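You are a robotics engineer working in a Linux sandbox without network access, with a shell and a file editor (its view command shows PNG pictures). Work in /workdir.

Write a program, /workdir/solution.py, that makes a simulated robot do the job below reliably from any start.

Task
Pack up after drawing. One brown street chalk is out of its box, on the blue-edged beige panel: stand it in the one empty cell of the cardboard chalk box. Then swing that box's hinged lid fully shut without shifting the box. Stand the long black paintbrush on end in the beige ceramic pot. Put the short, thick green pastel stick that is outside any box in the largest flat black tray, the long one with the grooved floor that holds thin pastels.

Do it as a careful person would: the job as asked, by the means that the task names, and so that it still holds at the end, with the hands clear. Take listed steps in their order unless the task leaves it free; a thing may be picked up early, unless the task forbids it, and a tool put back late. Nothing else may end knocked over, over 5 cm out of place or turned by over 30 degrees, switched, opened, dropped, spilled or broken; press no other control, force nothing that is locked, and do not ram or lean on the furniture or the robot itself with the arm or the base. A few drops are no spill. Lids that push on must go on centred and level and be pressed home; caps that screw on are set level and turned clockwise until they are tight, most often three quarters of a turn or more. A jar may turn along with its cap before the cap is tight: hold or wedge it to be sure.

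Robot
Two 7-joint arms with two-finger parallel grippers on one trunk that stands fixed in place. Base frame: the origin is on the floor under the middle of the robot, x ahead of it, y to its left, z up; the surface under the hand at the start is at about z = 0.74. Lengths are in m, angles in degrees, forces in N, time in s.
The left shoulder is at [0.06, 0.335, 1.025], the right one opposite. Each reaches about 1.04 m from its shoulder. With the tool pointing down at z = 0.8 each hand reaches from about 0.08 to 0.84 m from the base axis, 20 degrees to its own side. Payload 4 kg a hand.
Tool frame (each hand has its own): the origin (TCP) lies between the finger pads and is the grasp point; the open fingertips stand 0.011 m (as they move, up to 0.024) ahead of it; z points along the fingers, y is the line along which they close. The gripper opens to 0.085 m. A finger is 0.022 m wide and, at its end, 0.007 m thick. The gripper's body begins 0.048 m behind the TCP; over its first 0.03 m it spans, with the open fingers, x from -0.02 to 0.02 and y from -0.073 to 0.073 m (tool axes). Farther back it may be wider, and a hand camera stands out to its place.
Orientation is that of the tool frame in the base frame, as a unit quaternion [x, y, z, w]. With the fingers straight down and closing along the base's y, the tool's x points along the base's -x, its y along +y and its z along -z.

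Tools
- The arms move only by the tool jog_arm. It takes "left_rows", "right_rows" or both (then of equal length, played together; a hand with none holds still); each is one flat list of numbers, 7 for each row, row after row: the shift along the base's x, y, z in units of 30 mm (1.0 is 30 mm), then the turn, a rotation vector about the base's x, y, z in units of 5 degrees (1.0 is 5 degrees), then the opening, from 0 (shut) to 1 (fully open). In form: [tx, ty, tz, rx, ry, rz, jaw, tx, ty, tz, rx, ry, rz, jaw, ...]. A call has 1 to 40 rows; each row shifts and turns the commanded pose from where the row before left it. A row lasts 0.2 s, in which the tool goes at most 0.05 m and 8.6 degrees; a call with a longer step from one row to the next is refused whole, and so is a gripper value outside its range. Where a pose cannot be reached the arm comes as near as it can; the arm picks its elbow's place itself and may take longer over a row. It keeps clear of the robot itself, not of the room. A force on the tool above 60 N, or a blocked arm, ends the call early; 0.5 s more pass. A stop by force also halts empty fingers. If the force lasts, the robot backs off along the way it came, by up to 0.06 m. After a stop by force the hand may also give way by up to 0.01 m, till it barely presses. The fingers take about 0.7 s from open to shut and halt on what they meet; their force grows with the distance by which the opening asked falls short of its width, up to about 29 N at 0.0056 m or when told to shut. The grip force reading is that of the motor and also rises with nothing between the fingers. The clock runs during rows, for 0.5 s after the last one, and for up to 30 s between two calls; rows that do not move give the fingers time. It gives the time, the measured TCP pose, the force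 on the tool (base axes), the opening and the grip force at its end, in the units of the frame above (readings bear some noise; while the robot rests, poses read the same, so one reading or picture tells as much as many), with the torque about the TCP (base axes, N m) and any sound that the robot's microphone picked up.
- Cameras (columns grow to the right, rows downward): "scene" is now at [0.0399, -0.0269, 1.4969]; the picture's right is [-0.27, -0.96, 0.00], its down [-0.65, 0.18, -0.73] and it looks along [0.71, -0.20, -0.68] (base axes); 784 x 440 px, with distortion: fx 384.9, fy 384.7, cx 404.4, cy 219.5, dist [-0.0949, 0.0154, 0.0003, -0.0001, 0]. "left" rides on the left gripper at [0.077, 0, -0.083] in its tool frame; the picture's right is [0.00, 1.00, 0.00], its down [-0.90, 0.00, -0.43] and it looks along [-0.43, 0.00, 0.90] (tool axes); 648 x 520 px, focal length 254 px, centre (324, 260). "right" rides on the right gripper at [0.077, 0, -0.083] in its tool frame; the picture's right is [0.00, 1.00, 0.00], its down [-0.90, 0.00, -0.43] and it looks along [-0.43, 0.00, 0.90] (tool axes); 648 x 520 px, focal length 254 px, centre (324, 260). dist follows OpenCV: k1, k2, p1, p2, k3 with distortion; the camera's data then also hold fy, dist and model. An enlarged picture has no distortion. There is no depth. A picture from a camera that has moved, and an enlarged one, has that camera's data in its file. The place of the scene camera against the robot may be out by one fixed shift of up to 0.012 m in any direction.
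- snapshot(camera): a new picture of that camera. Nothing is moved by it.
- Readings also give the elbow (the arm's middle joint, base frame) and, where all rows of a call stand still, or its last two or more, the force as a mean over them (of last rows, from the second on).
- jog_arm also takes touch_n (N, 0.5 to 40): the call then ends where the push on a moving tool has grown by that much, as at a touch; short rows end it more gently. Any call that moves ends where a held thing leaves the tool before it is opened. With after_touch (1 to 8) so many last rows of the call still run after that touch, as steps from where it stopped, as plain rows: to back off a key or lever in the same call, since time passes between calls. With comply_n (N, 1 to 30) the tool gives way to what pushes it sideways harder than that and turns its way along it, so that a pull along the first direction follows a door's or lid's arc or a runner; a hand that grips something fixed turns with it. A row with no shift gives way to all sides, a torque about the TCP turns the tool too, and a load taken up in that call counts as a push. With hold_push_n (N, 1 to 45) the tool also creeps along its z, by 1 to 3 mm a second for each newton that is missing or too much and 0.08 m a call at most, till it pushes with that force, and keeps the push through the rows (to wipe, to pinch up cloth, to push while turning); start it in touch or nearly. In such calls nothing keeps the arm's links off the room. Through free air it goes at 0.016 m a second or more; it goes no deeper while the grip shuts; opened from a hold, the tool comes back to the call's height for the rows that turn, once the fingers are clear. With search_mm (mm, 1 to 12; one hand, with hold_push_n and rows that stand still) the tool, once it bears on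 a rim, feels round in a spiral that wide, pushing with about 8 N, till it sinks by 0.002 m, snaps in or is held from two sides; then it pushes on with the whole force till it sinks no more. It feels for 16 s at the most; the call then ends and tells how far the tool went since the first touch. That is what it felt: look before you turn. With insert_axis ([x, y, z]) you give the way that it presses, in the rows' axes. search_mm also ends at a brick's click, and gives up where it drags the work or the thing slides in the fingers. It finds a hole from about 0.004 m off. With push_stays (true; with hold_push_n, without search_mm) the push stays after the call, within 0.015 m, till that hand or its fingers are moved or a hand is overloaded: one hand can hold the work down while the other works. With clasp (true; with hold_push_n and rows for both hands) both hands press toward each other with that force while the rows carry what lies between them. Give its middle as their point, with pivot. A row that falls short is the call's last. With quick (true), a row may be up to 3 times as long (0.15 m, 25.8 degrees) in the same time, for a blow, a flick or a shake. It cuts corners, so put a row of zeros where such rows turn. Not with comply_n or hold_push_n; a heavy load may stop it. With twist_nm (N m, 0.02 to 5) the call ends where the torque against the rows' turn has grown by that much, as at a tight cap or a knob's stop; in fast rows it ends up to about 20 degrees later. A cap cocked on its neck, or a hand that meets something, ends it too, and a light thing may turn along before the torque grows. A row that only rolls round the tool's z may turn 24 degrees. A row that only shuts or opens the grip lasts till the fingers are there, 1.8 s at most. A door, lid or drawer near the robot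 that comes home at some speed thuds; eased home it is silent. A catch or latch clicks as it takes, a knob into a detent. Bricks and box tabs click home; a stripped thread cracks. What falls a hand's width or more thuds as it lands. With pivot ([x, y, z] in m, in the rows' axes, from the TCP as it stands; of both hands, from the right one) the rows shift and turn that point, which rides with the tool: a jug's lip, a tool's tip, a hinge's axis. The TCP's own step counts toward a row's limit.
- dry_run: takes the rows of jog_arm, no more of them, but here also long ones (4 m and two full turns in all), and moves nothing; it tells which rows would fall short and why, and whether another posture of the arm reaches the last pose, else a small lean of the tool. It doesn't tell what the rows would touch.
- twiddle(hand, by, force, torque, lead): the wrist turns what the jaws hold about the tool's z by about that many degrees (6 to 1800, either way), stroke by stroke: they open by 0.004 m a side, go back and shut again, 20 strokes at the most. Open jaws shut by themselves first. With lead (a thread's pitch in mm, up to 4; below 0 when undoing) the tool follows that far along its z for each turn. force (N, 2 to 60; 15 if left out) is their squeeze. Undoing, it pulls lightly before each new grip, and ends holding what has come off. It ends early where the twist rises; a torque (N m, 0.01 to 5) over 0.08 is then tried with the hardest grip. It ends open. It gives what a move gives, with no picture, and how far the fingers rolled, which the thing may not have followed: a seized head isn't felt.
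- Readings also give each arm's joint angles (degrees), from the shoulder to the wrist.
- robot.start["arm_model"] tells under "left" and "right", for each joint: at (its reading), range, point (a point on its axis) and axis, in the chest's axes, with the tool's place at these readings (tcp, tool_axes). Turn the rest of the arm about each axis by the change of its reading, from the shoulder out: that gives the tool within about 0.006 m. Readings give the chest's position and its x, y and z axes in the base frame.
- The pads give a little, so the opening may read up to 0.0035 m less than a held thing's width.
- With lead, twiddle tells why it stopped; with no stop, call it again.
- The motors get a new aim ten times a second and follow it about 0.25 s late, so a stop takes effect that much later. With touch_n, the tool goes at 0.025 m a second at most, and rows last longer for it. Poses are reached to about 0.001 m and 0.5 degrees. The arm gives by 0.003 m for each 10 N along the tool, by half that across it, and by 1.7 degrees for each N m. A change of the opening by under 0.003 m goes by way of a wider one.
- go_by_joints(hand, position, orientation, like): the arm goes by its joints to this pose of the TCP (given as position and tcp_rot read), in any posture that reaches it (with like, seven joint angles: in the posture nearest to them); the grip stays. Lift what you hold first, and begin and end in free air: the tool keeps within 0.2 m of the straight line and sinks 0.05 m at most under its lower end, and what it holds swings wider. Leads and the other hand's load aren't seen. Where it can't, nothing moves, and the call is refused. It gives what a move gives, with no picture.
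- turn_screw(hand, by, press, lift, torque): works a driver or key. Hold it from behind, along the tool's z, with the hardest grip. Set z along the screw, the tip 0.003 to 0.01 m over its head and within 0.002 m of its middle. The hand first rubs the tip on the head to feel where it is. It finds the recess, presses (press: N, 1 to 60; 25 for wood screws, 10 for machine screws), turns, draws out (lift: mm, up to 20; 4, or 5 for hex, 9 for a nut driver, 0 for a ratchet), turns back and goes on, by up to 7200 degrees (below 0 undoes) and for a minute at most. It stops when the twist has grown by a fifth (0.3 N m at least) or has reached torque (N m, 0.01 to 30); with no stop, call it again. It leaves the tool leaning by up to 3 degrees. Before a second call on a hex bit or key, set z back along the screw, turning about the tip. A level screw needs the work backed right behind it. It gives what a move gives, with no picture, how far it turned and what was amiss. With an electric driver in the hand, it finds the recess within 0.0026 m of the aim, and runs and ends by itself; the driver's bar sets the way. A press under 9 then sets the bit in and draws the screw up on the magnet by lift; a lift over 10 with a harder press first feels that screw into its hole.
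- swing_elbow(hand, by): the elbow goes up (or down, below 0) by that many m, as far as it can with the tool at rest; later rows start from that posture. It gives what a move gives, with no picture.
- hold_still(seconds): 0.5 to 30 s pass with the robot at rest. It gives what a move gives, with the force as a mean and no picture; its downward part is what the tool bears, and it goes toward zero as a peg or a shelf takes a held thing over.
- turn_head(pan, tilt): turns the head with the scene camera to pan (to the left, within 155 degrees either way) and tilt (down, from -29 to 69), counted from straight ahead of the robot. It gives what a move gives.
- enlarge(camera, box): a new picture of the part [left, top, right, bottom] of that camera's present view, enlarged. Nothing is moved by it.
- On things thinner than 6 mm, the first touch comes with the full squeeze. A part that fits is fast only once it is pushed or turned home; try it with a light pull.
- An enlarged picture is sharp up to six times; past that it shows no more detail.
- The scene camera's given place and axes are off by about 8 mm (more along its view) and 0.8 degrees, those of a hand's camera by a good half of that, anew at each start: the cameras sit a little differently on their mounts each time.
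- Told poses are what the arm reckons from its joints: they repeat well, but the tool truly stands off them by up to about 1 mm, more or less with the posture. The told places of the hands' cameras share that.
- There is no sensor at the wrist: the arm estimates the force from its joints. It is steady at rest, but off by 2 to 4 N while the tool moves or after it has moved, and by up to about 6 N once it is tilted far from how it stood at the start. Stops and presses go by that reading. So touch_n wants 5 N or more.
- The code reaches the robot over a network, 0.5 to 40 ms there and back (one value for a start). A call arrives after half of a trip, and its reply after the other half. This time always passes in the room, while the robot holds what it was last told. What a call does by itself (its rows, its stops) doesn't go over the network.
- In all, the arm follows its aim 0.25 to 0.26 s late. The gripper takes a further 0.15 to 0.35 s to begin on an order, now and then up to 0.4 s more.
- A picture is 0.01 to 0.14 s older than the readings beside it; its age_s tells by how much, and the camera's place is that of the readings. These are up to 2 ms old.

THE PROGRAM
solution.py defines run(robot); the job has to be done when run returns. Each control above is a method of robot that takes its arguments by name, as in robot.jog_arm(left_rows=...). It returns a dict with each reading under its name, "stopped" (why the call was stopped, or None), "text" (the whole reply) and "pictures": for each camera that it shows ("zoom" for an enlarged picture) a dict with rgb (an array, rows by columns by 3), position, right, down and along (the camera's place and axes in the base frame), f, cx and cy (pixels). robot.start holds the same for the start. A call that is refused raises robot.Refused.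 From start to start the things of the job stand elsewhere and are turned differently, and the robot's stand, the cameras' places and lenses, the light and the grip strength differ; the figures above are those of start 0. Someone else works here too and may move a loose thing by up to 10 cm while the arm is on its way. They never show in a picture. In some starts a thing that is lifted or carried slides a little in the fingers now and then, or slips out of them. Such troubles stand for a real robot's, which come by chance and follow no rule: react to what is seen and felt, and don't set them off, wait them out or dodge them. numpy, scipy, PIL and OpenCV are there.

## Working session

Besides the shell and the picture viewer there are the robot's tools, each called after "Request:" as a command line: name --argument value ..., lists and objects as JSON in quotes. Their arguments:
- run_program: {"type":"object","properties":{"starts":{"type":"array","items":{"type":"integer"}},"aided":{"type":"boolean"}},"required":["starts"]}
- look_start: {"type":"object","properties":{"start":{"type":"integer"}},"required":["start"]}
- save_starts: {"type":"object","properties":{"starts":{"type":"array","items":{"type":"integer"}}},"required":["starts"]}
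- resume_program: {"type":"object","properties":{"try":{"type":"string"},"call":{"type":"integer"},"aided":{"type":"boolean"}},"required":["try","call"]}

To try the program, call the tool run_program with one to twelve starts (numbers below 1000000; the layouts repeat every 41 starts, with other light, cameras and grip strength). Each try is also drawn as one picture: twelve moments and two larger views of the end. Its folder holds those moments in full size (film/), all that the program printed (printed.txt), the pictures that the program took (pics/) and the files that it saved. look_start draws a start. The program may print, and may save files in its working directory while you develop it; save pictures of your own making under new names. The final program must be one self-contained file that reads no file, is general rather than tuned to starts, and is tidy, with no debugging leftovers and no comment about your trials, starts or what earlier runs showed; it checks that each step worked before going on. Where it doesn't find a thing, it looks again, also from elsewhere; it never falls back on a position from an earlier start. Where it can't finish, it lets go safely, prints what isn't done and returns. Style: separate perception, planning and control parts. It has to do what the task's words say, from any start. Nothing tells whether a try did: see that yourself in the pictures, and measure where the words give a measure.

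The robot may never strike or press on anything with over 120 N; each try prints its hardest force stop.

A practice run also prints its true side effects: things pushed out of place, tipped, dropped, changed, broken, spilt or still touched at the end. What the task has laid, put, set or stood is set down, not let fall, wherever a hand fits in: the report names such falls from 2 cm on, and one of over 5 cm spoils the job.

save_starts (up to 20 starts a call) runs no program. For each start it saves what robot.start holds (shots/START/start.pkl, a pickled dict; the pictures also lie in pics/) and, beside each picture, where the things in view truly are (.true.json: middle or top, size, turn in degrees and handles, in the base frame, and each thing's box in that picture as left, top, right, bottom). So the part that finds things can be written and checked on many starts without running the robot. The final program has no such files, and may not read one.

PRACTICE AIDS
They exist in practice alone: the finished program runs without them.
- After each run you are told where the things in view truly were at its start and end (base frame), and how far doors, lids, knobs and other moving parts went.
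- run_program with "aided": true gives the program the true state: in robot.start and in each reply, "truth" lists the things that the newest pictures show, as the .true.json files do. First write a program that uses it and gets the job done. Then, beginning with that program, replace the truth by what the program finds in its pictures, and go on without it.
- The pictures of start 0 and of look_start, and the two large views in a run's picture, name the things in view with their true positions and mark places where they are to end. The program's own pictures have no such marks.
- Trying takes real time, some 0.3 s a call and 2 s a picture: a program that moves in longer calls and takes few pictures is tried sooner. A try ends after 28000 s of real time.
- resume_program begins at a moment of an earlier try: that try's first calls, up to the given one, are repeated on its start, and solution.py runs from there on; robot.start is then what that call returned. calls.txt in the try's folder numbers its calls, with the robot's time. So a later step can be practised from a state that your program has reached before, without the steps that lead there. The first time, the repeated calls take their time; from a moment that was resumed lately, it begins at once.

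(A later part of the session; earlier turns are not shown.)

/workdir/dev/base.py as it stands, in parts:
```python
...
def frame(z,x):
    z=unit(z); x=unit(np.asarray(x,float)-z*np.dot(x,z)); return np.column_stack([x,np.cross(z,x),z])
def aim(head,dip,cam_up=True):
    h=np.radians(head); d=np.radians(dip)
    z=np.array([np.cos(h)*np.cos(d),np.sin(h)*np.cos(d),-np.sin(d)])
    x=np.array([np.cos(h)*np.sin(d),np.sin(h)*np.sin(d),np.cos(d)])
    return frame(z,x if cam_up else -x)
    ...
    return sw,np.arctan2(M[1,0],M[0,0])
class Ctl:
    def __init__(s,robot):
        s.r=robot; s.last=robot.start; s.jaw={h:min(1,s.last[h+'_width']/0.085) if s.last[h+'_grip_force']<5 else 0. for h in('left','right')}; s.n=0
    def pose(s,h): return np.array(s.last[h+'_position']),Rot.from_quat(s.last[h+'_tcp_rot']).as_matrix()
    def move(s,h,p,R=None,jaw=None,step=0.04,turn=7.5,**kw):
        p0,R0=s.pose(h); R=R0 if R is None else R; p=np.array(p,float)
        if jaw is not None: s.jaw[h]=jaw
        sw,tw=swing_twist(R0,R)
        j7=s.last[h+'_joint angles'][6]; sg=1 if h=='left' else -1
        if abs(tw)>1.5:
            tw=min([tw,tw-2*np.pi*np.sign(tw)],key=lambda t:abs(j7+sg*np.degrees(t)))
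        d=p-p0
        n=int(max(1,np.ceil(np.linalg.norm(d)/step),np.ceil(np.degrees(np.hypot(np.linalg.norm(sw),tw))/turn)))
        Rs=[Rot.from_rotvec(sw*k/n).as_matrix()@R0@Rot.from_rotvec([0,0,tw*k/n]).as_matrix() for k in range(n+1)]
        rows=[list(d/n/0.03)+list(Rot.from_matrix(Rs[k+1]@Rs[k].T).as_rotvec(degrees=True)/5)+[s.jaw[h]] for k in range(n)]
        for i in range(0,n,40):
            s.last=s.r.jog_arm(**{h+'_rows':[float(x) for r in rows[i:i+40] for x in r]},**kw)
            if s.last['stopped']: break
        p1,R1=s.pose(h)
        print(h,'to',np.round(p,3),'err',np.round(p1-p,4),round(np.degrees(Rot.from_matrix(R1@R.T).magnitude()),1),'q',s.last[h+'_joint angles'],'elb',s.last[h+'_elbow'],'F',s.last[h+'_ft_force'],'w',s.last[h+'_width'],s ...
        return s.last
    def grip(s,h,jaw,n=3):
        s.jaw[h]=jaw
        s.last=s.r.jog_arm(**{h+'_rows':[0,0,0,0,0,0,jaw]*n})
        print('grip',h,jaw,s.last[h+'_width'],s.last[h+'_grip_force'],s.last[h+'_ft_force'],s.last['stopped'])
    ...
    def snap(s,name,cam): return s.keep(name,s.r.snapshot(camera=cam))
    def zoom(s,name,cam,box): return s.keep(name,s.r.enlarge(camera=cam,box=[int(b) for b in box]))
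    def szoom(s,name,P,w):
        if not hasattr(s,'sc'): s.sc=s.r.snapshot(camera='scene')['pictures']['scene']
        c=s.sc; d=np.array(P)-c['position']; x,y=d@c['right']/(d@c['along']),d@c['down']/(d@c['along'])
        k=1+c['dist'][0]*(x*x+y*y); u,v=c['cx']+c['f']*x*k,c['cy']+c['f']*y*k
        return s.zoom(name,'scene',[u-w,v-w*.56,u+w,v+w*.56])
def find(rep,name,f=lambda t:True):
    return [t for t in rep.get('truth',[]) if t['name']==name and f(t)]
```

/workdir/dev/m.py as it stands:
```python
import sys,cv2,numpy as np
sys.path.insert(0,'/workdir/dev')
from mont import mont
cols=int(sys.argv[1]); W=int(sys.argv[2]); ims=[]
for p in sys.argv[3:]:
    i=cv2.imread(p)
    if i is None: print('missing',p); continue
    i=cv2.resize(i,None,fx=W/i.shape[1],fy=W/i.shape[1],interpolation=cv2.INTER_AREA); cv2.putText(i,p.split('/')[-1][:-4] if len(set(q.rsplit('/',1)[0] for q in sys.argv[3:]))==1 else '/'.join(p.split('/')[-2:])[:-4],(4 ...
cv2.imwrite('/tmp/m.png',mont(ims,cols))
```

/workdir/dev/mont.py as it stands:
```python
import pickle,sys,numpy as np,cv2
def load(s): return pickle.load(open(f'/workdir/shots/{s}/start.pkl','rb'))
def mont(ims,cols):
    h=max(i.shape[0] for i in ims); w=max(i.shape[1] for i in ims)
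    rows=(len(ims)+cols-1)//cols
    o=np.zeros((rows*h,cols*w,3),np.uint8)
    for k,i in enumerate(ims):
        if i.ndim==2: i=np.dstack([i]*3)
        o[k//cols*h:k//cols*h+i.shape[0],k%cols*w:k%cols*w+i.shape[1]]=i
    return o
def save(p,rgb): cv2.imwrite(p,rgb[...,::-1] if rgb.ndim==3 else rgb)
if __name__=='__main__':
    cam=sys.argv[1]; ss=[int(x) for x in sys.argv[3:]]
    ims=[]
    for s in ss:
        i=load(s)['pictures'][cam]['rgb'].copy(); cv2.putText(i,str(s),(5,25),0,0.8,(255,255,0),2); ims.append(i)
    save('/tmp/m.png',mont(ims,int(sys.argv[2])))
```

View /tmp/m.png

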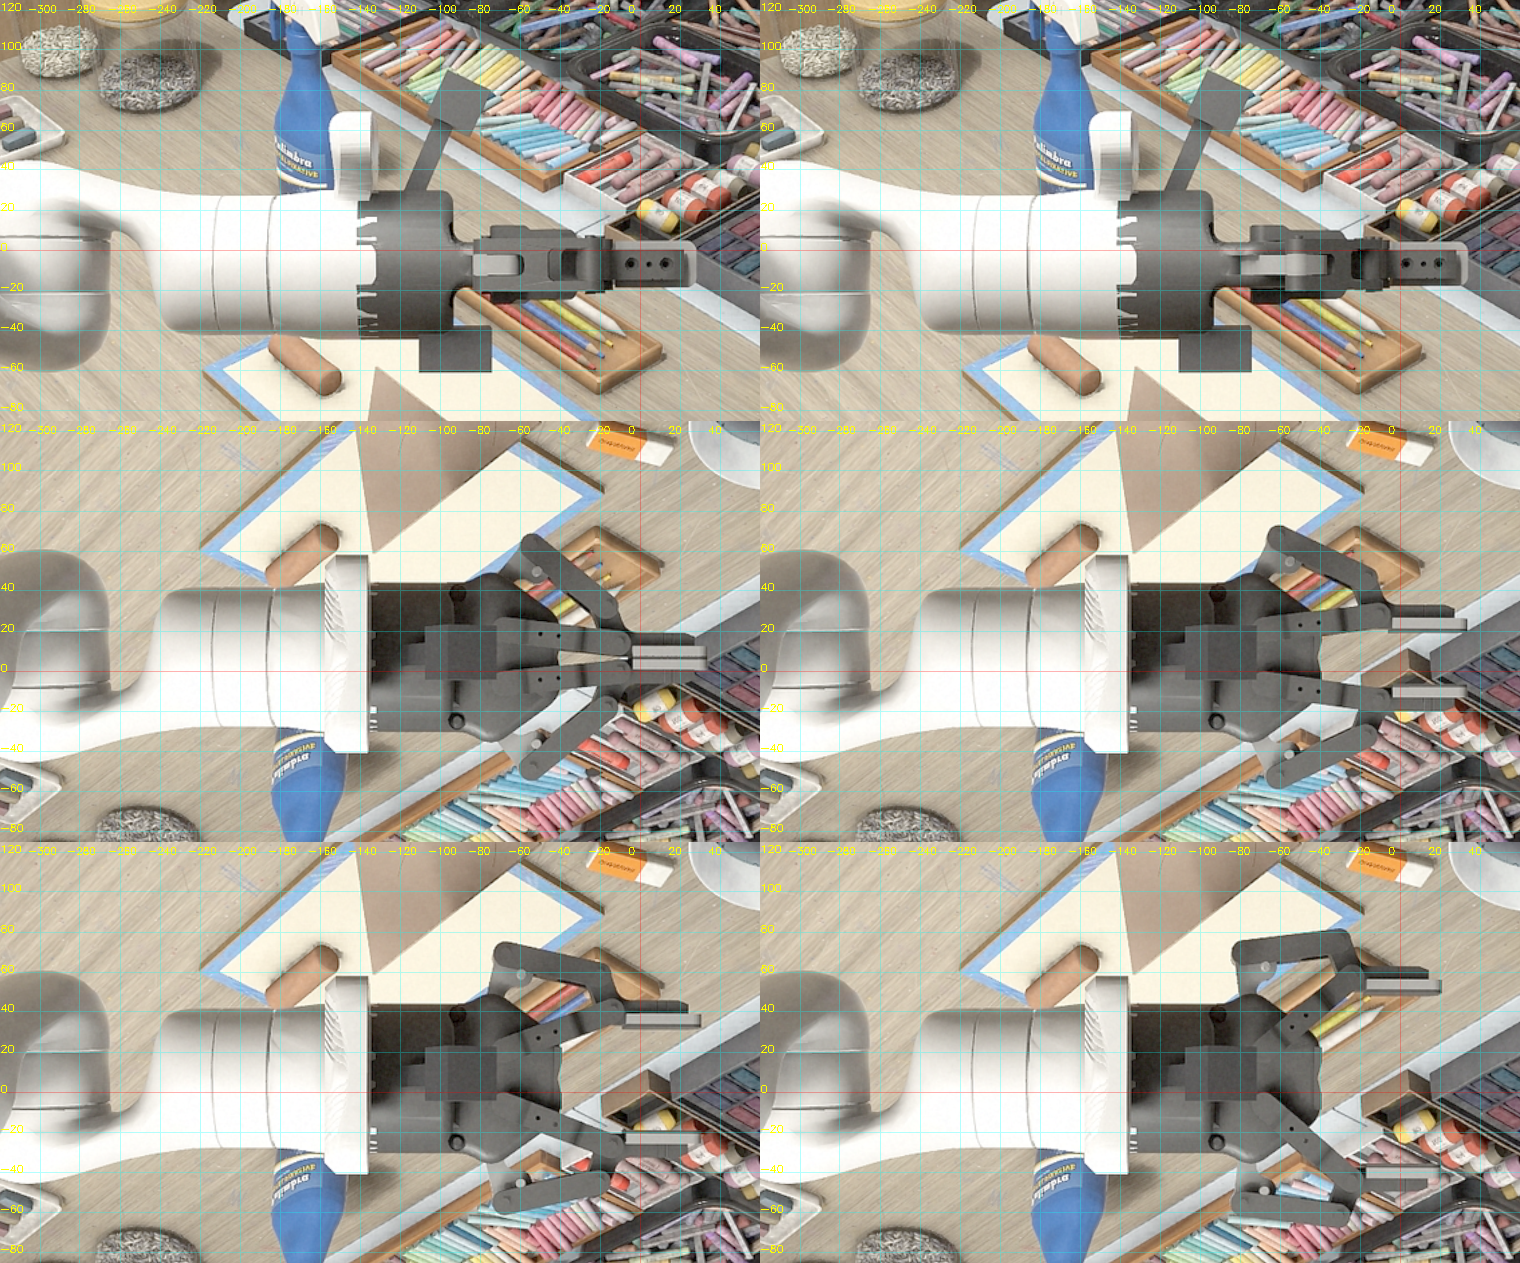

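```bash
cd /workdir; cat dev/base.py > solution.py; cat >> solution.py <<'E'
def chalk(r):
    t=find(r,'street chalk',lambda t:t['tilt']<60 or t['centre'][2]>0.785); print('   chalk',[(a['centre'],a['yaw'],a['tilt']) for a in t]); return t[0] if t else None
def run(robot):
    c=Ctl(robot)
    P=np.array([0.969,0.212,0.7615])
    c.move('right',[0.3,-0.42,1.1])
    R=aim(-45,30); hd=np.array([.7071,-.7071,0])
    c.move('left',[0.75,0.33,1.0],aim(-30,50))
    G=P-0.005*hd+[0,0,0.008]
    c.move('left',G-0.04*hd+[0,0,0.05],R)
    c.snap('a0','left'); c.zoom('a1','left',[174,180,474,400])
    c.move('left',G+[0,0,0.025],R,step=0.015)
    c.move('left',G,R,step=0.01)
    c.snap('a2','left')
    c.grip('left',0.,4)
    chalk(c.snap('a3','left'))
    c.move('left',G+[-0.03,0.02,0.05],R,step=0.015)
    chalk(c.snap('a4','left'))
    off=R.T@(P-G)
    S=np.array([0.76,0.31,0.7525]); R2=aim(-120,85)
    c.move('left',S-R2@off+[0,0,0.05],R2,step=0.03)
    chalk(c.snap('a5','left'))
    c.move('left',S-R2@off+[0,0,0.0005],R2,step=0.01)
    c.grip('left',1.,3)
    c.move('left',S-R2@off+[0,0,0.06],R2,step=0.015)
    t=chalk(c.snap('a6','left'))
    h=(t['yaw']+90)%180-90; a=np.array([np.cos(np.radians(h)),np.sin(np.radians(h)),0]); P=np.array(t['centre']); P[2]=0.7525
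    R=aim(h,35); s0=0.002
    G=P-(0.0355+s0)*a+[0,0,0.0119]
    c.move('left',G+[0,0,0.07],R,jaw=0.6)
    chalk(c.snap('a7','left'))
    c.move('left',G,R,step=0.012)
    c.snap('a8','left')
    c.grip('left',0.,4)
    c.move('left',G+[0,0,0.03],R,step=0.012)
    chalk(c.snap('a9','left')); c.zoom('a10','left',[224,150,424,400])
    off=R.T@(P-G)
    R3=aim(-45,55,False)
    C=np.array([0.6412,0.1780,0.7785])
    c.move('left',[0.70,0.29,0.93],aim(-35,55,False))
    chalk(c.snap('a11','left')); c.zoom('a12','left',[224,150,424,400])
    H=C-R3@off
    c.move('left',H+[0,0,0.10],R3,step=0.02)
    c.move('left',H+[0,0,0.085],R3,step=0.02)
    chalk(c.snap('a13','left')); c.zoom('a14','left',[150,100,450,400]); c.szoom('a15',C+[0,0,0.05],65)
E
```

```text
(no output)
```

Request:
run_program --starts '[0]' --aided true

```text
start 0: the program crashed; ended at 23 s after 18 calls; force stops 0; side effects: none; picture: runs/006_start0/film.png
truly, at the start (base frame, m): street chalk middle [0.969, 0.212, 0.761], turned -135.0 degrees; empty cell of the chalk box top [0.641, 0.178, 0.743], turned -135.0 degrees; chalk box lid middle [0.7, 0.078, 0.875], turned to 101.0 degrees (shut 0.0, open 112.0); bristle brush middle [0.677, -0.121, 0.746], turned -127.0 degrees; pencil pot middle [0.945, -0.206, 0.788], turned 56.0 degrees; soft half stick middle [0.479, -0.095, 0.747], turned -171.0 degrees; slotted pastel tray top [0.938, -0.541, 0.752], turned -135.0 degrees; electric pencil sharpener middle [0.601, -0.297, 0.801], turned -135.0 degrees; shavings tray middle [0.592, -0.288, 0.765], turned -135.0 degrees; street chalk middle [0.579, 0.116, 0.778], turned -149.0 degrees; street chalk middle [0.6, 0.136, 0.778], turned -149.0 degrees; street chalk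 middle [0.599, 0.096, 0.778], turned -149.0 degrees; street chalk middle [0.621, 0.157, 0.778], turned -149.0 degrees; street chalk middle [0.62, 0.116, 0.778], turned -149.0 degrees; street chalk middle [0.641, 0.137, 0.778], turned -149.0 degrees
truly, at the end (base frame, m): street chalk middle [0.759, 0.308, 0.753], turned 150.0 degrees; chalk box lid middle [0.7, 0.078, 0.875], turned to 101.0 degrees (shut 0.0, open 112.0); bristle brush middle [0.677, -0.121, 0.746], turned -127.0 degrees; pencil pot middle [0.945, -0.206, 0.788], turned 56.0 degrees; soft half stick middle [0.479, -0.095, 0.747], turned -171.0 degrees; slotted pastel tray top [0.938, -0.541, 0.752], turned -135.0 degrees; street chalk middle [0.662, 0.199, 0.778], turned -149.0 degrees; street chalk middle [0.682, 0.179, 0.778], turned -149.0 degrees; street chalk middle [0.702, 0.159, 0.778], turned -149.0 degrees; street chalk middle [0.722, 0.139, 0.778], turned -149.0 degrees; street chalk middle [0.661, 0.158, 0.778], turned -149.0 degrees; street chalk middle [0.681, 0.138, 0.778], turned -149.0 degrees; street chalk middle [0.701, 0.118, 0.779], turned -149.0 degrees; street chalk middle [0.621, 0.157, 0.778], turned -149.0 degrees; street chalk middle [0.641, 0.137, 0.778], turned -149.0 degrees; chalk box middle [0.651, 0.127, 0.777], turned -135.0 degrees
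truly, parts that move: chalk box lid turns from 0 (shut) to 112 (open) degrees: 101 at the start, 101 to 101 on the way, 101 at the end
right to [ 0.3  -0.42  1.1 ] err [-0.0003 -0.0007  0.0002] 0.2 q [-93.8, 36.7, -121.1, 102.3, 31.0, 97.4, 151.3] elb [0.029, -0.576, 1.3651] F [1.7, 0.5, -0.5] w 0.0851  []
left to [0.75 0.33 1.  ] err [-0.0012 -0.0006  0.0002] 0.3 q [-17.5, 35.6, -11.2, 79.8, -30.7, 37.1, 59.9] elb [0.2909, 0.408, 1.3681] F [1.8, -1.6, 0.0] w 0.0851  []
left to [0.937 0.244 0.82 ] err [0.0005 0.0006 0.0003] 0.3 q [-16.6, 81.6, -31.9, 36.1, -34.7, 38.4, 88.4] elb [0.4568, 0.4549, 1.09] F [2.6, 0.0, 1.2] w 0.0851  []
left to [0.965 0.216 0.794] err [-0.0009 -0.0008  0.0005] 0.4 q [-10.5, 88.5, -29.5, 21.8, -33.7, 42.0, 83.5] elb [0.4718, 0.413, 1.039] F [1.9, -0.2, 1.3] w 0.0851  []
left to [0.965 0.216 0.77 ] err [-0.0003  0.0001 -0.0006] 0.2 q [-9.6, 91.9, -29.2, 17.6, -33.6, 43.3, 83.5] elb [0.4741, 0.4061, 1.0141] F [2.0, 0.4, 1.5] w 0.0851  []
grip left 0.0 0.0703 28.6 [2.2, -0.2, 0.8] None
   chalk [([0.97, 0.213, 0.761], -135.0, 0)]
left to [0.935 0.236 0.82 ] err [ 0.0003  0.0004 -0.0001] 0.4 q [-15.9, 80.9, -30.6, 37.2, -36.3, 37.6, 88.6] elb [0.457, 0.4489, 1.0942] F [1.5, -0.7, 0.1] w 0.0703  []
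   chalk [([0.94, 0.232, 0.812], -135.0, 0)]
left to [0.758 0.307 0.811] err [-0.0007  0.0008  0.0006] 0.3 q [-1.5, 72.3, -7.3, 24.1, 2.6, 86.4, 118.8] elb [0.4599, 0.3461, 1.1532] F [2.4, 0.0, 0.2] w 0.0703  []
   chalk [([0.758, 0.31, 0.802], 150.0, 55)]
left to [0.758 0.307 0.762] err [ 0.0005 -0.0003  0.0007] 0.3 q [-1.7, 74.6, -7.5, 28.0, 2.7, 80.0, 118.9] elb [0.4651, 0.3481, 1.1371] F [0.4, -0.8, 2.3] w 0.0703  []
grip left 1.0 0.0851 0.1 [1.4, -0.7, 0.4] None
left to [0.758 0.307 0.821] err [ 0.     -0.      0.0002] 0.3 q [-1.6, 71.4, -7.7, 24.4, 2.7, 86.6, 118.7] elb [0.4581, 0.3469, 1.16] F [1.2, 0.3, 1.0] w 0.0851  []
   chalk []
Traceback (most recent call last):
  File "solution.py", line 83, in run
    h=(t['yaw']+90)%180-90; a=np.array([np.cos(np.radians(h)),np.sin(np.radians(h)),0]); P=np.array(t['centre']); P[2]=0.7525
       ~^^^^^^^
TypeError: 'NoneType' object is not subscriptable
```

```bash
cd /workdir; cat dev/base.py > solution.py; cat >> solution.py <<'E'
def chalk(r):
    t=find(r,'street chalk',lambda t:abs(t['centre'][2]-0.778)>0.003 or t['centre'][1]>0.25); print('   chalk',[(a['centre'],a['yaw'],a['tilt']) for a in t]); return t[0] if t else None
def run(robot):
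    c=Ctl(robot); c.grip('left',1.,1)
    t=chalk(c.snap('a6','left'))
    h=(t['yaw']+90)%180-90; a=np.array([np.cos(np.radians(h)),np.sin(np.radians(h)),0]); P=np.array(t['centre']); P[2]=0.7525
    R=aim(h,35); s0=0.002
    G=P-(0.0355+s0)*a+[0,0,0.0119]
    c.move('left',G+[0,0,0.07],R,jaw=0.6)
    chalk(c.snap('a7','left'))
    c.move('left',G,R,step=0.012)
    c.snap('a8','left')
    c.grip('left',0.,4)
    c.move('left',G+[0,0,0.03],R,step=0.012)
    chalk(c.snap('a9','left')); c.zoom('a10','left',[224,150,424,400])
    off=R.T@(P-G)
    R3=aim(-45,55,False)
    C=np.array([0.6412,0.1780,0.7785])
    c.move('left',[0.70,0.29,0.93],aim(-35,55,False))
    chalk(c.snap('a11','left')); c.zoom('a12','left',[224,150,424,400])
    H=C-R3@off
    c.move('left',H+[0,0,0.10],R3,step=0.02)
    c.move('left',H+[0,0,0.085],R3,step=0.02)
    chalk(c.snap('a13','left')); c.zoom('a14','left',[150,100,450,400]); c.szoom('a15',C+[0,0,0.05],65)
E
tail -3 runs/006_start0/calls.txt
```

```text
16 21.8 s jog_arm
17 23.3 s jog_arm
18 23.3 s snapshot
```

Request:
resume_program --try "006_start0" --call 17 --aided true

```text
start 0: the program ran to its end; ended at 41 s after 19 calls; force stops 0; side effects: chalk box chalk is still touched; picture: runs/007_start0/film.png
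truly, at the start (base frame, m): street chalk middle [0.969, 0.212, 0.761], turned -135.0 degrees; empty cell of the chalk box top [0.641, 0.178, 0.743], turned -135.0 degrees; chalk box lid middle [0.7, 0.078, 0.875], turned to 101.0 degrees (shut 0.0, open 112.0); bristle brush middle [0.677, -0.121, 0.746], turned -127.0 degrees; pencil pot middle [0.945, -0.206, 0.788], turned 56.0 degrees; soft half stick middle [0.479, -0.095, 0.747], turned -171.0 degrees; slotted pastel tray top [0.938, -0.541, 0.752], turned -135.0 degrees; electric pencil sharpener middle [0.601, -0.297, 0.801], turned -135.0 degrees; shavings tray middle [0.592, -0.288, 0.765], turned -135.0 degrees; street chalk middle [0.579, 0.116, 0.778], turned -149.0 degrees; street chalk middle [0.6, 0.136, 0.778], turned -149.0 degrees; street chalk middle [0.599, 0.096, 0.778], turned -149.0 degrees; street chalk middle [0.621, 0.157, 0.778], turned -149.0 degrees; street chalk middle [0.62, 0.116, 0.778], turned -149.0 degrees; street chalk middle [0.641, 0.137, 0.778], turned -149.0 degrees
truly, at the end (base frame, m): street chalk middle [0.641, 0.18, 0.862], turned -147.0 degrees; empty cell of the chalk box top [0.641, 0.178, 0.743], turned -135.0 degrees; chalk box lid middle [0.7, 0.078, 0.875], turned to 101.0 degrees (shut 0.0, open 112.0); bristle brush middle [0.677, -0.121, 0.746], turned -127.0 degrees; pencil pot middle [0.945, -0.206, 0.788], turned 56.0 degrees; soft half stick middle [0.479, -0.095, 0.747], turned -171.0 degrees; slotted pastel tray top [0.938, -0.541, 0.752], turned -135.0 degrees; street chalk middle [0.662, 0.199, 0.778], turned -149.0 degrees; street chalk middle [0.621, 0.157, 0.778], turned -149.0 degrees; street chalk middle [0.661, 0.158, 0.778], turned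 -149.0 degrees; street chalk middle [0.682, 0.179, 0.778], turned -149.0 degrees; street chalk middle [0.641, 0.137, 0.778], turned -149.0 degrees; street chalk middle [0.6, 0.136, 0.778], turned -149.0 degrees; street chalk middle [0.681, 0.138, 0.778], turned -149.0 degrees; street chalk middle [0.62, 0.116, 0.778], turned -149.0 degrees; street chalk middle [0.702, 0.159, 0.778], turned -149.0 degrees
truly, parts that move: chalk box lid turns from 0 (shut) to 112 (open) degrees: 101 at the start, 101 to 101 on the way, 101 at the end
grip left 1.0 0.0851 0.0 [0.6, 0.2, -0.2] None
   chalk [([0.759, 0.308, 0.753], 150.0, 61)]
left to [0.727 0.327 0.834] err [-0.     -0.0001  0.0005] 0.2 q [-49.2, 69.2, -59.0, 102.0, -32.6, -10.1, 98.8] elb [0.3088, 0.6321, 1.1789] F [2.6, 1.2, 0.4] w 0.0512  []
   chalk [([0.759, 0.308, 0.753], 150.0, 61)]
left to [0.727 0.327 0.764] err [ 0.0005  0.0003 -0.0005] 0.5 q [-50.3, 81.6, -60.7, 100.5, -25.6, -15.1, 103.0] elb [0.319, 0.6549, 1.0918] F [1.5, -0.4, 0.3] w 0.0512  []
grip left 0.0 0.0248 28.6 [2.2, -0.6, 0.6] None
left to [0.727 0.327 0.794] err [ 0.0003 -0.0002 -0.0004] 0.3 q [-49.5, 75.8, -59.6, 101.3, -28.8, -12.9, 100.6] elb [0.3169, 0.6448, 1.133] F [2.2, -0.8, 0.6] w 0.0248  []
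   chalk [([0.759, 0.308, 0.783], 149.0, 61)]
left to [0.7  0.29 0.93] err [0.0007 0.0007 0.0018] 0.3 q [-37.4, 47.5, -54.5, 89.2, -148.0, -30.8, 15.3] elb [0.2991, 0.5222, 1.3128] F [1.5, -1.2, 1.3] w 0.0248  []
   chalk [([0.709, 0.286, 0.893], -141.0, 89)]
left to [0.633 0.186 0.916] err [-0.0006 -0.0001 -0.0003] 0.1 q [-31.6, 44.3, -55.5, 100.6, -145.1, -24.1, 11.0] elb [0.3031, 0.4891, 1.33] F [3.1, 1.1, 1.5] w 0.0248  []
left to [0.633 0.186 0.901] err [ 0.0003  0.0004 -0.0005] 0.3 q [-30.8, 45.5, -53.8, 101.2, -143.9, -22.0, 10.4] elb [0.3109, 0.4879, 1.324] F [1.5, -0.9, -0.8] w 0.0248  []
   chalk [([0.641, 0.18, 0.862], -151.0, 90)]
```

```bash
cd /workdir/runs; python3 ../dev/m.py 3 520 006_start0/a0.png 006_start0/a4.png 007_start0/a6.png 007_start0/a7.png 007_start0/a10.png 007_start0/a11.png 007_start0/a13.png 007_start0/a14.png 007_start0/a15.png
```

```text
(no output)
```

View /tmp/m.png

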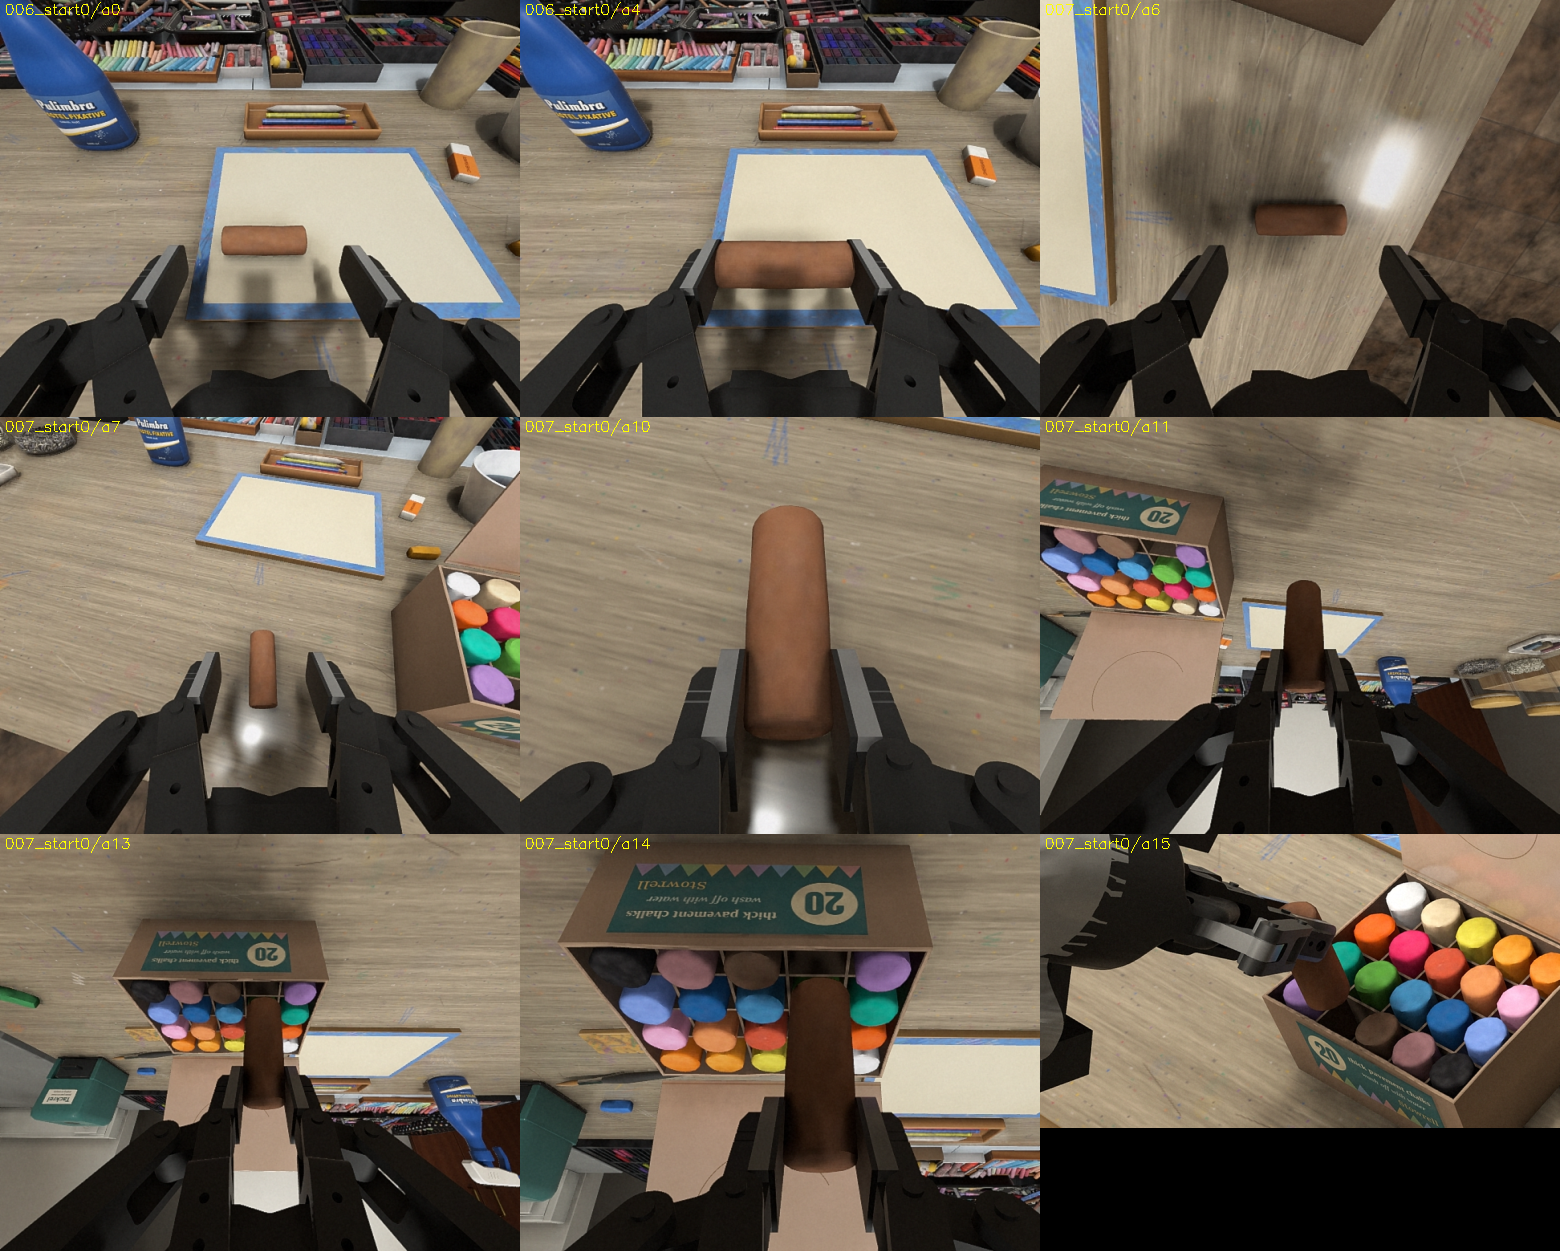

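```bash
cd /workdir; tail -3 runs/007_start0/calls.txt; cat dev/base.py > solution.py; cat >> solution.py <<'E'
def chalk(r):
    t=find(r,'street chalk',lambda t:abs(t['centre'][2]-0.778)>0.003 or np.hypot(t['centre'][0]-.641,t['centre'][1]-.178)<0.01); print('   chalk',[(a['centre'],a['yaw'],a['tilt']) for a in t],[(a['pivot'],a['now']) for a in find(r,'chalk box lid')]); return t[0] if t else None
def run(robot):
    c=Ctl(robot); c.jaw['left']=0.
    p0,R=c.pose('left'); p0=p0+[0.0002,-0.002,0]
    U=np.array([.7071,.7071,0]); V=np.array([.7071,-.7071,0])
    for du,dv in [(0,0),(2,0),(3.5,0),(0,2),(0,3.5),(0,-2),(0,-3.5),(0,0)]:
        print('offset',du,dv)
        p=p0+U*du/1000+V*dv/1000
        c.move('left',p-[0,0,0.003],R,step=0.01); c.move('left',p-[0,0,0.003],R,step=0.01)
        c.move('left',[p[0],p[1],0.8435],R,step=0.004,touch_n=5)
        chalk(c.snap('b','left'))
        if (du,dv)==(0,0): c.szoom('b1',[0.641,0.178,0.82],40)
        q,_=c.pose('left')
        last=q
        c.move('left',[q[0],q[1],p0[2]],R,step=0.01)
    c.move('left',last,R,step=0.004,touch_n=5)
    c.grip('left',0.45,2)
    c.move('left',last+[0,0,0.07],R,step=0.015)
    chalk(c.snap('b2','left')); c.szoom('b3',[0.641,0.178,0.82],40)
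E
sed -i "s/'q',s.last\[h+'_joint angles'\],'elb',s.last\[h+'_elbow'\],/'q',np.round(s.last[h+'_joint angles']).astype(int),/" dev/base.py solution.py
```

```text
34 40.9 s enlarge
35 40.9 s snapshot
36 41.0 s enlarge
```

Request:
resume_program --try "007_start0" --call 32 --aided true

```text
start 0: the program ran to its end; ended at 82 s after 48 calls; force stops 0; side effects: none; picture: runs/008_start0/film.png
truly, at the start (base frame, m): street chalk middle [0.969, 0.212, 0.761], turned -135.0 degrees; empty cell of the chalk box top [0.641, 0.178, 0.743], turned -135.0 degrees; chalk box lid middle [0.7, 0.078, 0.875], turned to 101.0 degrees (shut 0.0, open 112.0); bristle brush middle [0.677, -0.121, 0.746], turned -127.0 degrees; pencil pot middle [0.945, -0.206, 0.788], turned 56.0 degrees; soft half stick middle [0.479, -0.095, 0.747], turned -171.0 degrees; slotted pastel tray top [0.938, -0.541, 0.752], turned -135.0 degrees; electric pencil sharpener middle [0.601, -0.297, 0.801], turned -135.0 degrees; shavings tray middle [0.592, -0.288, 0.765], turned -135.0 degrees; street chalk middle [0.579, 0.116, 0.778], turned -149.0 degrees; street chalk middle [0.6, 0.136, 0.778], turned -149.0 degrees; street chalk middle [0.599, 0.096, 0.778], turned -149.0 degrees; street chalk middle [0.621, 0.157, 0.778], turned -149.0 degrees; street chalk middle [0.62, 0.116, 0.778], turned -149.0 degrees; street chalk middle [0.641, 0.137, 0.778], turned -149.0 degrees
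truly, at the end (base frame, m): street chalk middle [0.558, 0.242, 0.752], turned -38.0 degrees; empty cell of the chalk box top [0.641, 0.178, 0.743], turned -135.0 degrees; chalk box lid middle [0.699, 0.079, 0.875], turned to 101.1 degrees (shut 0.0, open 112.0); bristle brush middle [0.677, -0.121, 0.746], turned -127.0 degrees; pencil pot middle [0.945, -0.206, 0.788], turned 56.0 degrees; soft half stick middle [0.479, -0.095, 0.747], turned -171.0 degrees; slotted pastel tray top [0.938, -0.541, 0.752], turned -135.0 degrees; street chalk middle [0.62, 0.157, 0.778], turned -149.0 degrees; street chalk middle [0.661, 0.199, 0.778], turned -149.0 degrees; street chalk middle [0.661, 0.158, 0.778], turned -149.0 degrees; street chalk middle [0.681, 0.179, 0.778], turned -149.0 degrees; street chalk middle [0.64, 0.138, 0.778], turned -149.0 degrees; street chalk middle [0.599, 0.137, 0.778], turned -149.0 degrees; street chalk middle [0.681, 0.139, 0.778], turned -149.0 degrees; street chalk middle [0.619, 0.117, 0.778], turned -149.0 degrees; street chalk middle [0.66, 0.118, 0.778], turned -149.0 degrees
truly, parts that move: chalk box lid turns from 0 (shut) to 112 (open) degrees: 101 at the start, 101 to 101.1 on the way, 101.1 at the end
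21    7] F [1.8, -1.0, 0.2] w 0.0244  []
left to [0.631 0.187 0.898] err [ 0.0005 -0.0001  0.0002] 0.5 q [ -31   45  -54  102 -140  -21    6] F [2.0, -0.4, 1.3] w 0.0244  []
left to [0.631 0.187 0.844] err [-0.0001 -0.0015  0.0104] 0.6 q [ -28   48  -48  104 -136  -15    4] F [2.2, -2.1, -0.8] w 0.0244 stopped in row 13 (left hand): the force on the tool changed by as much as was asked; the commanded pose now lies on the row's line, as far along as the tool got ["stopped in row 13 (left hand): the force on the tool changed by as much as was asked; the commanded pose now lies on the row's line, as far along as the tool got"]
   chalk [([0.639, 0.178, 0.813], 135.0, 91)] [([0.691, 0.087, 0.816], 101.1)]
left to [0.631 0.186 0.901] err [-0.0001  0.0011  0.0004] 0.3 q [ -32   46  -56  102 -139  -22    6] F [1.9, -0.1, -1.2] w 0.0244  []
offset 0 0
left to [0.633 0.185 0.898] err [ 0.0007 -0.0004 -0.0002] 0.3 q [ -32   47  -56  102 -138  -22    6] F [1.9, 0.5, -0.3] w 0.0244  []
left to [0.633 0.185 0.898] err [ 0.0001  0.0007 -0.0003] 0.4 q [ -31   46  -55  102 -138  -22    5] F [2.7, 0.9, -0.6] w 0.0244  []
left to [0.633 0.185 0.844] err [-0.0003  0.0002  0.0329] 0.4 q [ -29   47  -52  103 -136  -18    3] F [0.3, 0.8, -0.6] w 0.0244 stopped in row 8 (left hand): the force on the tool changed by as much as was asked; the commanded pose now lies on the row's line, as far along as the tool got ["stopped in row 8 (left hand): the force on the tool changed by as much as was asked; the commanded pose now lies on the row's line, as far along as the tool got"]
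   chalk [([0.641, 0.177, 0.835], 137.0, 91)] [([0.691, 0.087, 0.816], 101.1)]
left to [0.633 0.185 0.901] err [ 0.0003 -0.0004  0.0002] 0.2 q [ -32   47  -57  102 -138  -23    5] F [1.9, 0.2, 0.5] w 0.0244  []
left to [0.633 0.185 0.876] err [ 0.0003 -0.0001  0.0119] 0.4 q [ -31   48  -55  102 -137  -21    4] F [1.4, 1.3, 1.3] w 0.0244 stopped in row 6 (left hand): the force on the tool changed by as much as was asked; the commanded pose now lies on the row's line, as far along as the tool got ["stopped in row 6 (left hand): the force on the tool changed by as much as was asked; the commanded pose now lies on the row's line, as far along as the tool got"]
grip left 0.45 0.0383 0.1 [1.4, 0.3, 1.7] None
left to [0.633 0.185 0.946] err [-0.0003  0.0003 -0.0003] 0.4 q [ -35   44  -63   99 -141  -30    6] F [1.1, 0.3, 0.5] w 0.0383  []
   chalk [([0.558, 0.242, 0.752], -38.0, 77)] [([0.691, 0.087, 0.816], 101.1)]
```

```bash
cd /workdir; grep -v 'left to.*\[\]$' runs/008_start0/printed.txt | cut -c1-150 | sed 's/q \[.*\] F/F/'; cd runs/008_start0;  python3 ../../dev/m.py 2 600 ./b1.png ./b3.png
```

```text
offset 0 0
left to [0.633 0.185 0.844] err [0.0007 0.0002 0.0424] 0.1 F [1.4, -0.7, 1.4] w 0.0244 stopped in row 6 (left h
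   chalk [([0.643, 0.177, 0.847], 138.0, 92)] [([0.691, 0.086, 0.816], 101.0)]
offset 2 0
left to [0.635 0.186 0.844] err [-0.     -0.0002  0.0425] 0.1 F [1.6, 0.6, 1.3] w 0.0244 stopped in row 6 (left
   chalk [([0.643, 0.178, 0.847], 137.0, 92)] [([0.691, 0.086, 0.816], 101.0)]
offset 3.5 0
left to [0.636 0.187 0.844] err [ 0.001  -0.0008  0.0424] 0.0 F [2.0, 0.5, 1.9] w 0.0244 stopped in row 6 (left
   chalk [([0.645, 0.178, 0.847], 137.0, 92)] [([0.692, 0.086, 0.816], 101.0)]
offset 0 2
left to [0.635 0.183 0.844] err [ 0.0009 -0.0008  0.0427] 0.2 F [1.0, 0.3, 1.6] w 0.0244 stopped in row 6 (left
   chalk [([0.644, 0.174, 0.848], 138.0, 92)] [([0.692, 0.086, 0.816], 101.0)]
offset 0 3.5
left to [0.636 0.182 0.844] err [-0.0001 -0.0002  0.0426] 0.2 F [1.5, 0.0, 1.9] w 0.0244 stopped in row 5 (left
   chalk [([0.644, 0.174, 0.848], 138.0, 92)] [([0.692, 0.086, 0.816], 101.1)]
offset 0 -2
left to [0.632 0.186 0.844] err [0.0005 0.0001 0.0305] 0.2 F [1.2, -0.2, 0.8] w 0.0244 stopped in row 8 (left h
   chalk [([0.641, 0.178, 0.835], 137.0, 92)] [([0.692, 0.086, 0.816], 101.1)]
offset 0 -3.5
left to [0.631 0.187 0.844] err [-0.0001 -0.0015  0.0104] 0.6 F [2.2, -2.1, -0.8] w 0.0244 stopped in row 13 (l
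   chalk [([0.639, 0.178, 0.813], 135.0, 91)] [([0.691, 0.087, 0.816], 101.1)]
offset 0 0
left to [0.633 0.185 0.844] err [-0.0003  0.0002  0.0329] 0.4 F [0.3, 0.8, -0.6] w 0.0244 stopped in row 8 (lef
   chalk [([0.641, 0.177, 0.835], 137.0, 91)] [([0.691, 0.087, 0.816], 101.1)]
left to [0.633 0.185 0.876] err [ 0.0003 -0.0001  0.0119] 0.4 F [1.4, 1.3, 1.3] w 0.0244 stopped in row 6 (left
grip left 0.45 0.0383 0.1 [1.4, 0.3, 1.7] None
   chalk [([0.558, 0.242, 0.752], -38.0, 77)] [([0.691, 0.087, 0.816], 101.1)]
```

View /tmp/m.png

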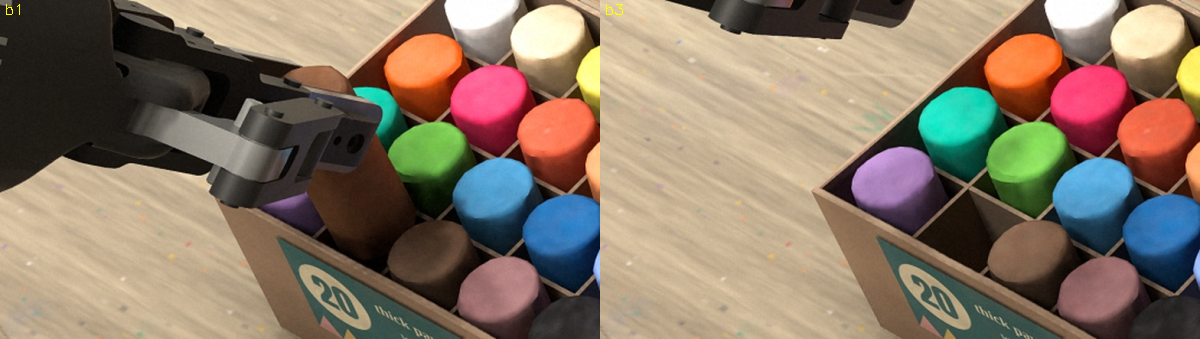

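```bash
cd /workdir; python3 - <<'E'
s=open('dev/base.py').read()
i=s.index("        print(h,'to'"); j=s.index("\n",i)
s=s[:i]+"        if not s.quiet: print(h[0],np.round(p,3),'err',np.round((p1-p)*1000,1),round(np.degrees(Rot.from_matrix(R1@R.T).magnitude()),1),'q',np.round(s.last[h+'_joint angles']).astype(int),'F',s.last[h+'_ft_force'],'w',s.last[h+'_width'],(s.last['stopped'] or '')[:60],[l[:70] for l in s.last['text'].split('\\n') if not l.startswith(('left_','right_','chest','head','t:','left joints','right joints','stopped'))] or '')"+s[j:]
s=s.replace("class Ctl:\n","class Ctl:\n    quiet=False\n")
open('dev/base.py','w').write(s)
E
cat dev/base.py > solution.py; cat >> solution.py <<'E'
def show(r,*names):
    for n in names: print('   ',n,[{k:a[k] for k in ('centre','yaw','tilt','now','pivot','foot_top_z') if k in a} for a in find(r,n)])
def run(robot):
    c=Ctl(robot)
    U=np.array([.7071,.7071,0]); V=np.array([.7071,-.7071,0]); Z=np.array([0,0,1.])
    c.move('right',[0.3,-0.42,1.1])
    H=np.array([0.691,0.0865,0.816]); R=aim(-10,65,False)
    def tip(a,r,o): 
        a=np.radians(a); return H+r*(np.cos(a)*-V+np.sin(a)*Z)+o*(np.sin(a)*V+np.cos(a)*Z)-0.024*R[:,2]
    c.move('left',tip(101,0.17,0.04),R,jaw=0.)
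    c.move('left',tip(101,0.1,0.04),R,step=0.02)
    for a in (95,85,75,65,50,35,20,10):
        c.move('left',tip(a,0.1,0.012),R,step=0.006)
        show(c.snap(f'l{a}','scene'),'chalk box lid')
    c.move('left',tip(0,0.1,0.0),R,step=0.003,touch_n=5)
    show(c.snap(f'l0','scene'),'chalk box lid')
    c.move('left',tip(0,0.1,0.12),R)
    robot.hold_still(seconds=3)
    show(c.snap(f'l00','left'),'chalk box lid')
    c.move('left',[0.4,0.42,1.1],aim(0,90,False))
    c.szoom('l000',H-0.05*V,50)
    # brush
    B=np.array([0.677,-0.121,0.746]); a=np.array([np.cos(np.radians(-127)),np.sin(np.radians(-127)),0])
    R=frame([0,0,-1],a); G=B+0.025*a; G[2]=0.7655
    c.move('right',G+[0,0,0.16],R,jaw=0.5)
    c.snap('b0','right'); c.szoom('b00',B,65)
    c.move('right',G+[0,0,0.04],R,step=0.02); c.snap('b1','right')
    c.move('right',G,R,step=0.01); c.grip('right',0,4)
    c.move('right',G+[0,0,0.2],R,step=0.02)
    show(c.snap('b2','right'),'bristle brush')
    P=np.array([0.945,-0.206,0.747]); R2=aim(0,20); up=R2[:,0]
    foot=P+[-0.012,0,0.002]
    T=foot+0.135*up-0.0195*R2[:,2]
    c.move('right',T+[-0.12,0,0.13],R2)
    show(c.snap('b3','right'),'bristle brush'); c.snap('b3s','scene')
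    c.move('right',T+0.11*up-[0.015,0,0],R2,step=0.02)
    show(c.snap('b4','right'),'bristle brush')
    c.move('right',T,R2,step=0.012)
    show(c.snap('b5','right'),'bristle brush','pencil pot')
    c.grip('right',0.5,5)
    show(c.snap('b6','right'),'bristle brush','pencil pot')
    c.move('right',T-0.1*R2[:,2],R2,step=0.02)
    robot.hold_still(seconds=5)
    show(c.snap('b7','right'),'bristle brush','pencil pot')
    # stick
    S=np.array([0.479,-0.095,0.747]); R=aim(9,65,False)
    c.move('right',[0.6,-0.15,1.05],aim(0,60))
    G=S+[-0.006,0,0.02]
    c.move('right',G+[0,0,0.15],R); c.snap('s0','right')
    c.move('right',G,R,step=0.015); c.grip('right',0,4)
    c.move('right',G+[0,0,0.2],R,step=0.02);  show(c.snap('s1','right'),'soft half stick')
    R2=aim(-45,65,False); T=np.array([0.818,-0.425,0.775])
    c.move('right',T+[-0.02,0,0.16],R2); c.snap('s2','right')
    c.move('right',T+[0,0,0.02],R2,step=0.02); c.snap('s3','right')
    c.move('right',T+[0,0,-0.015],R2,step=0.002,touch_n=5); show(c.snap('s4','right'),'soft half stick')
    c.grip('right',0.3,3)
    c.move('right',T+[-0.02,0,0.12],R2,step=0.02); show(c.snap('s5','right'),'soft half stick')
E
```

```text
(no output)
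```

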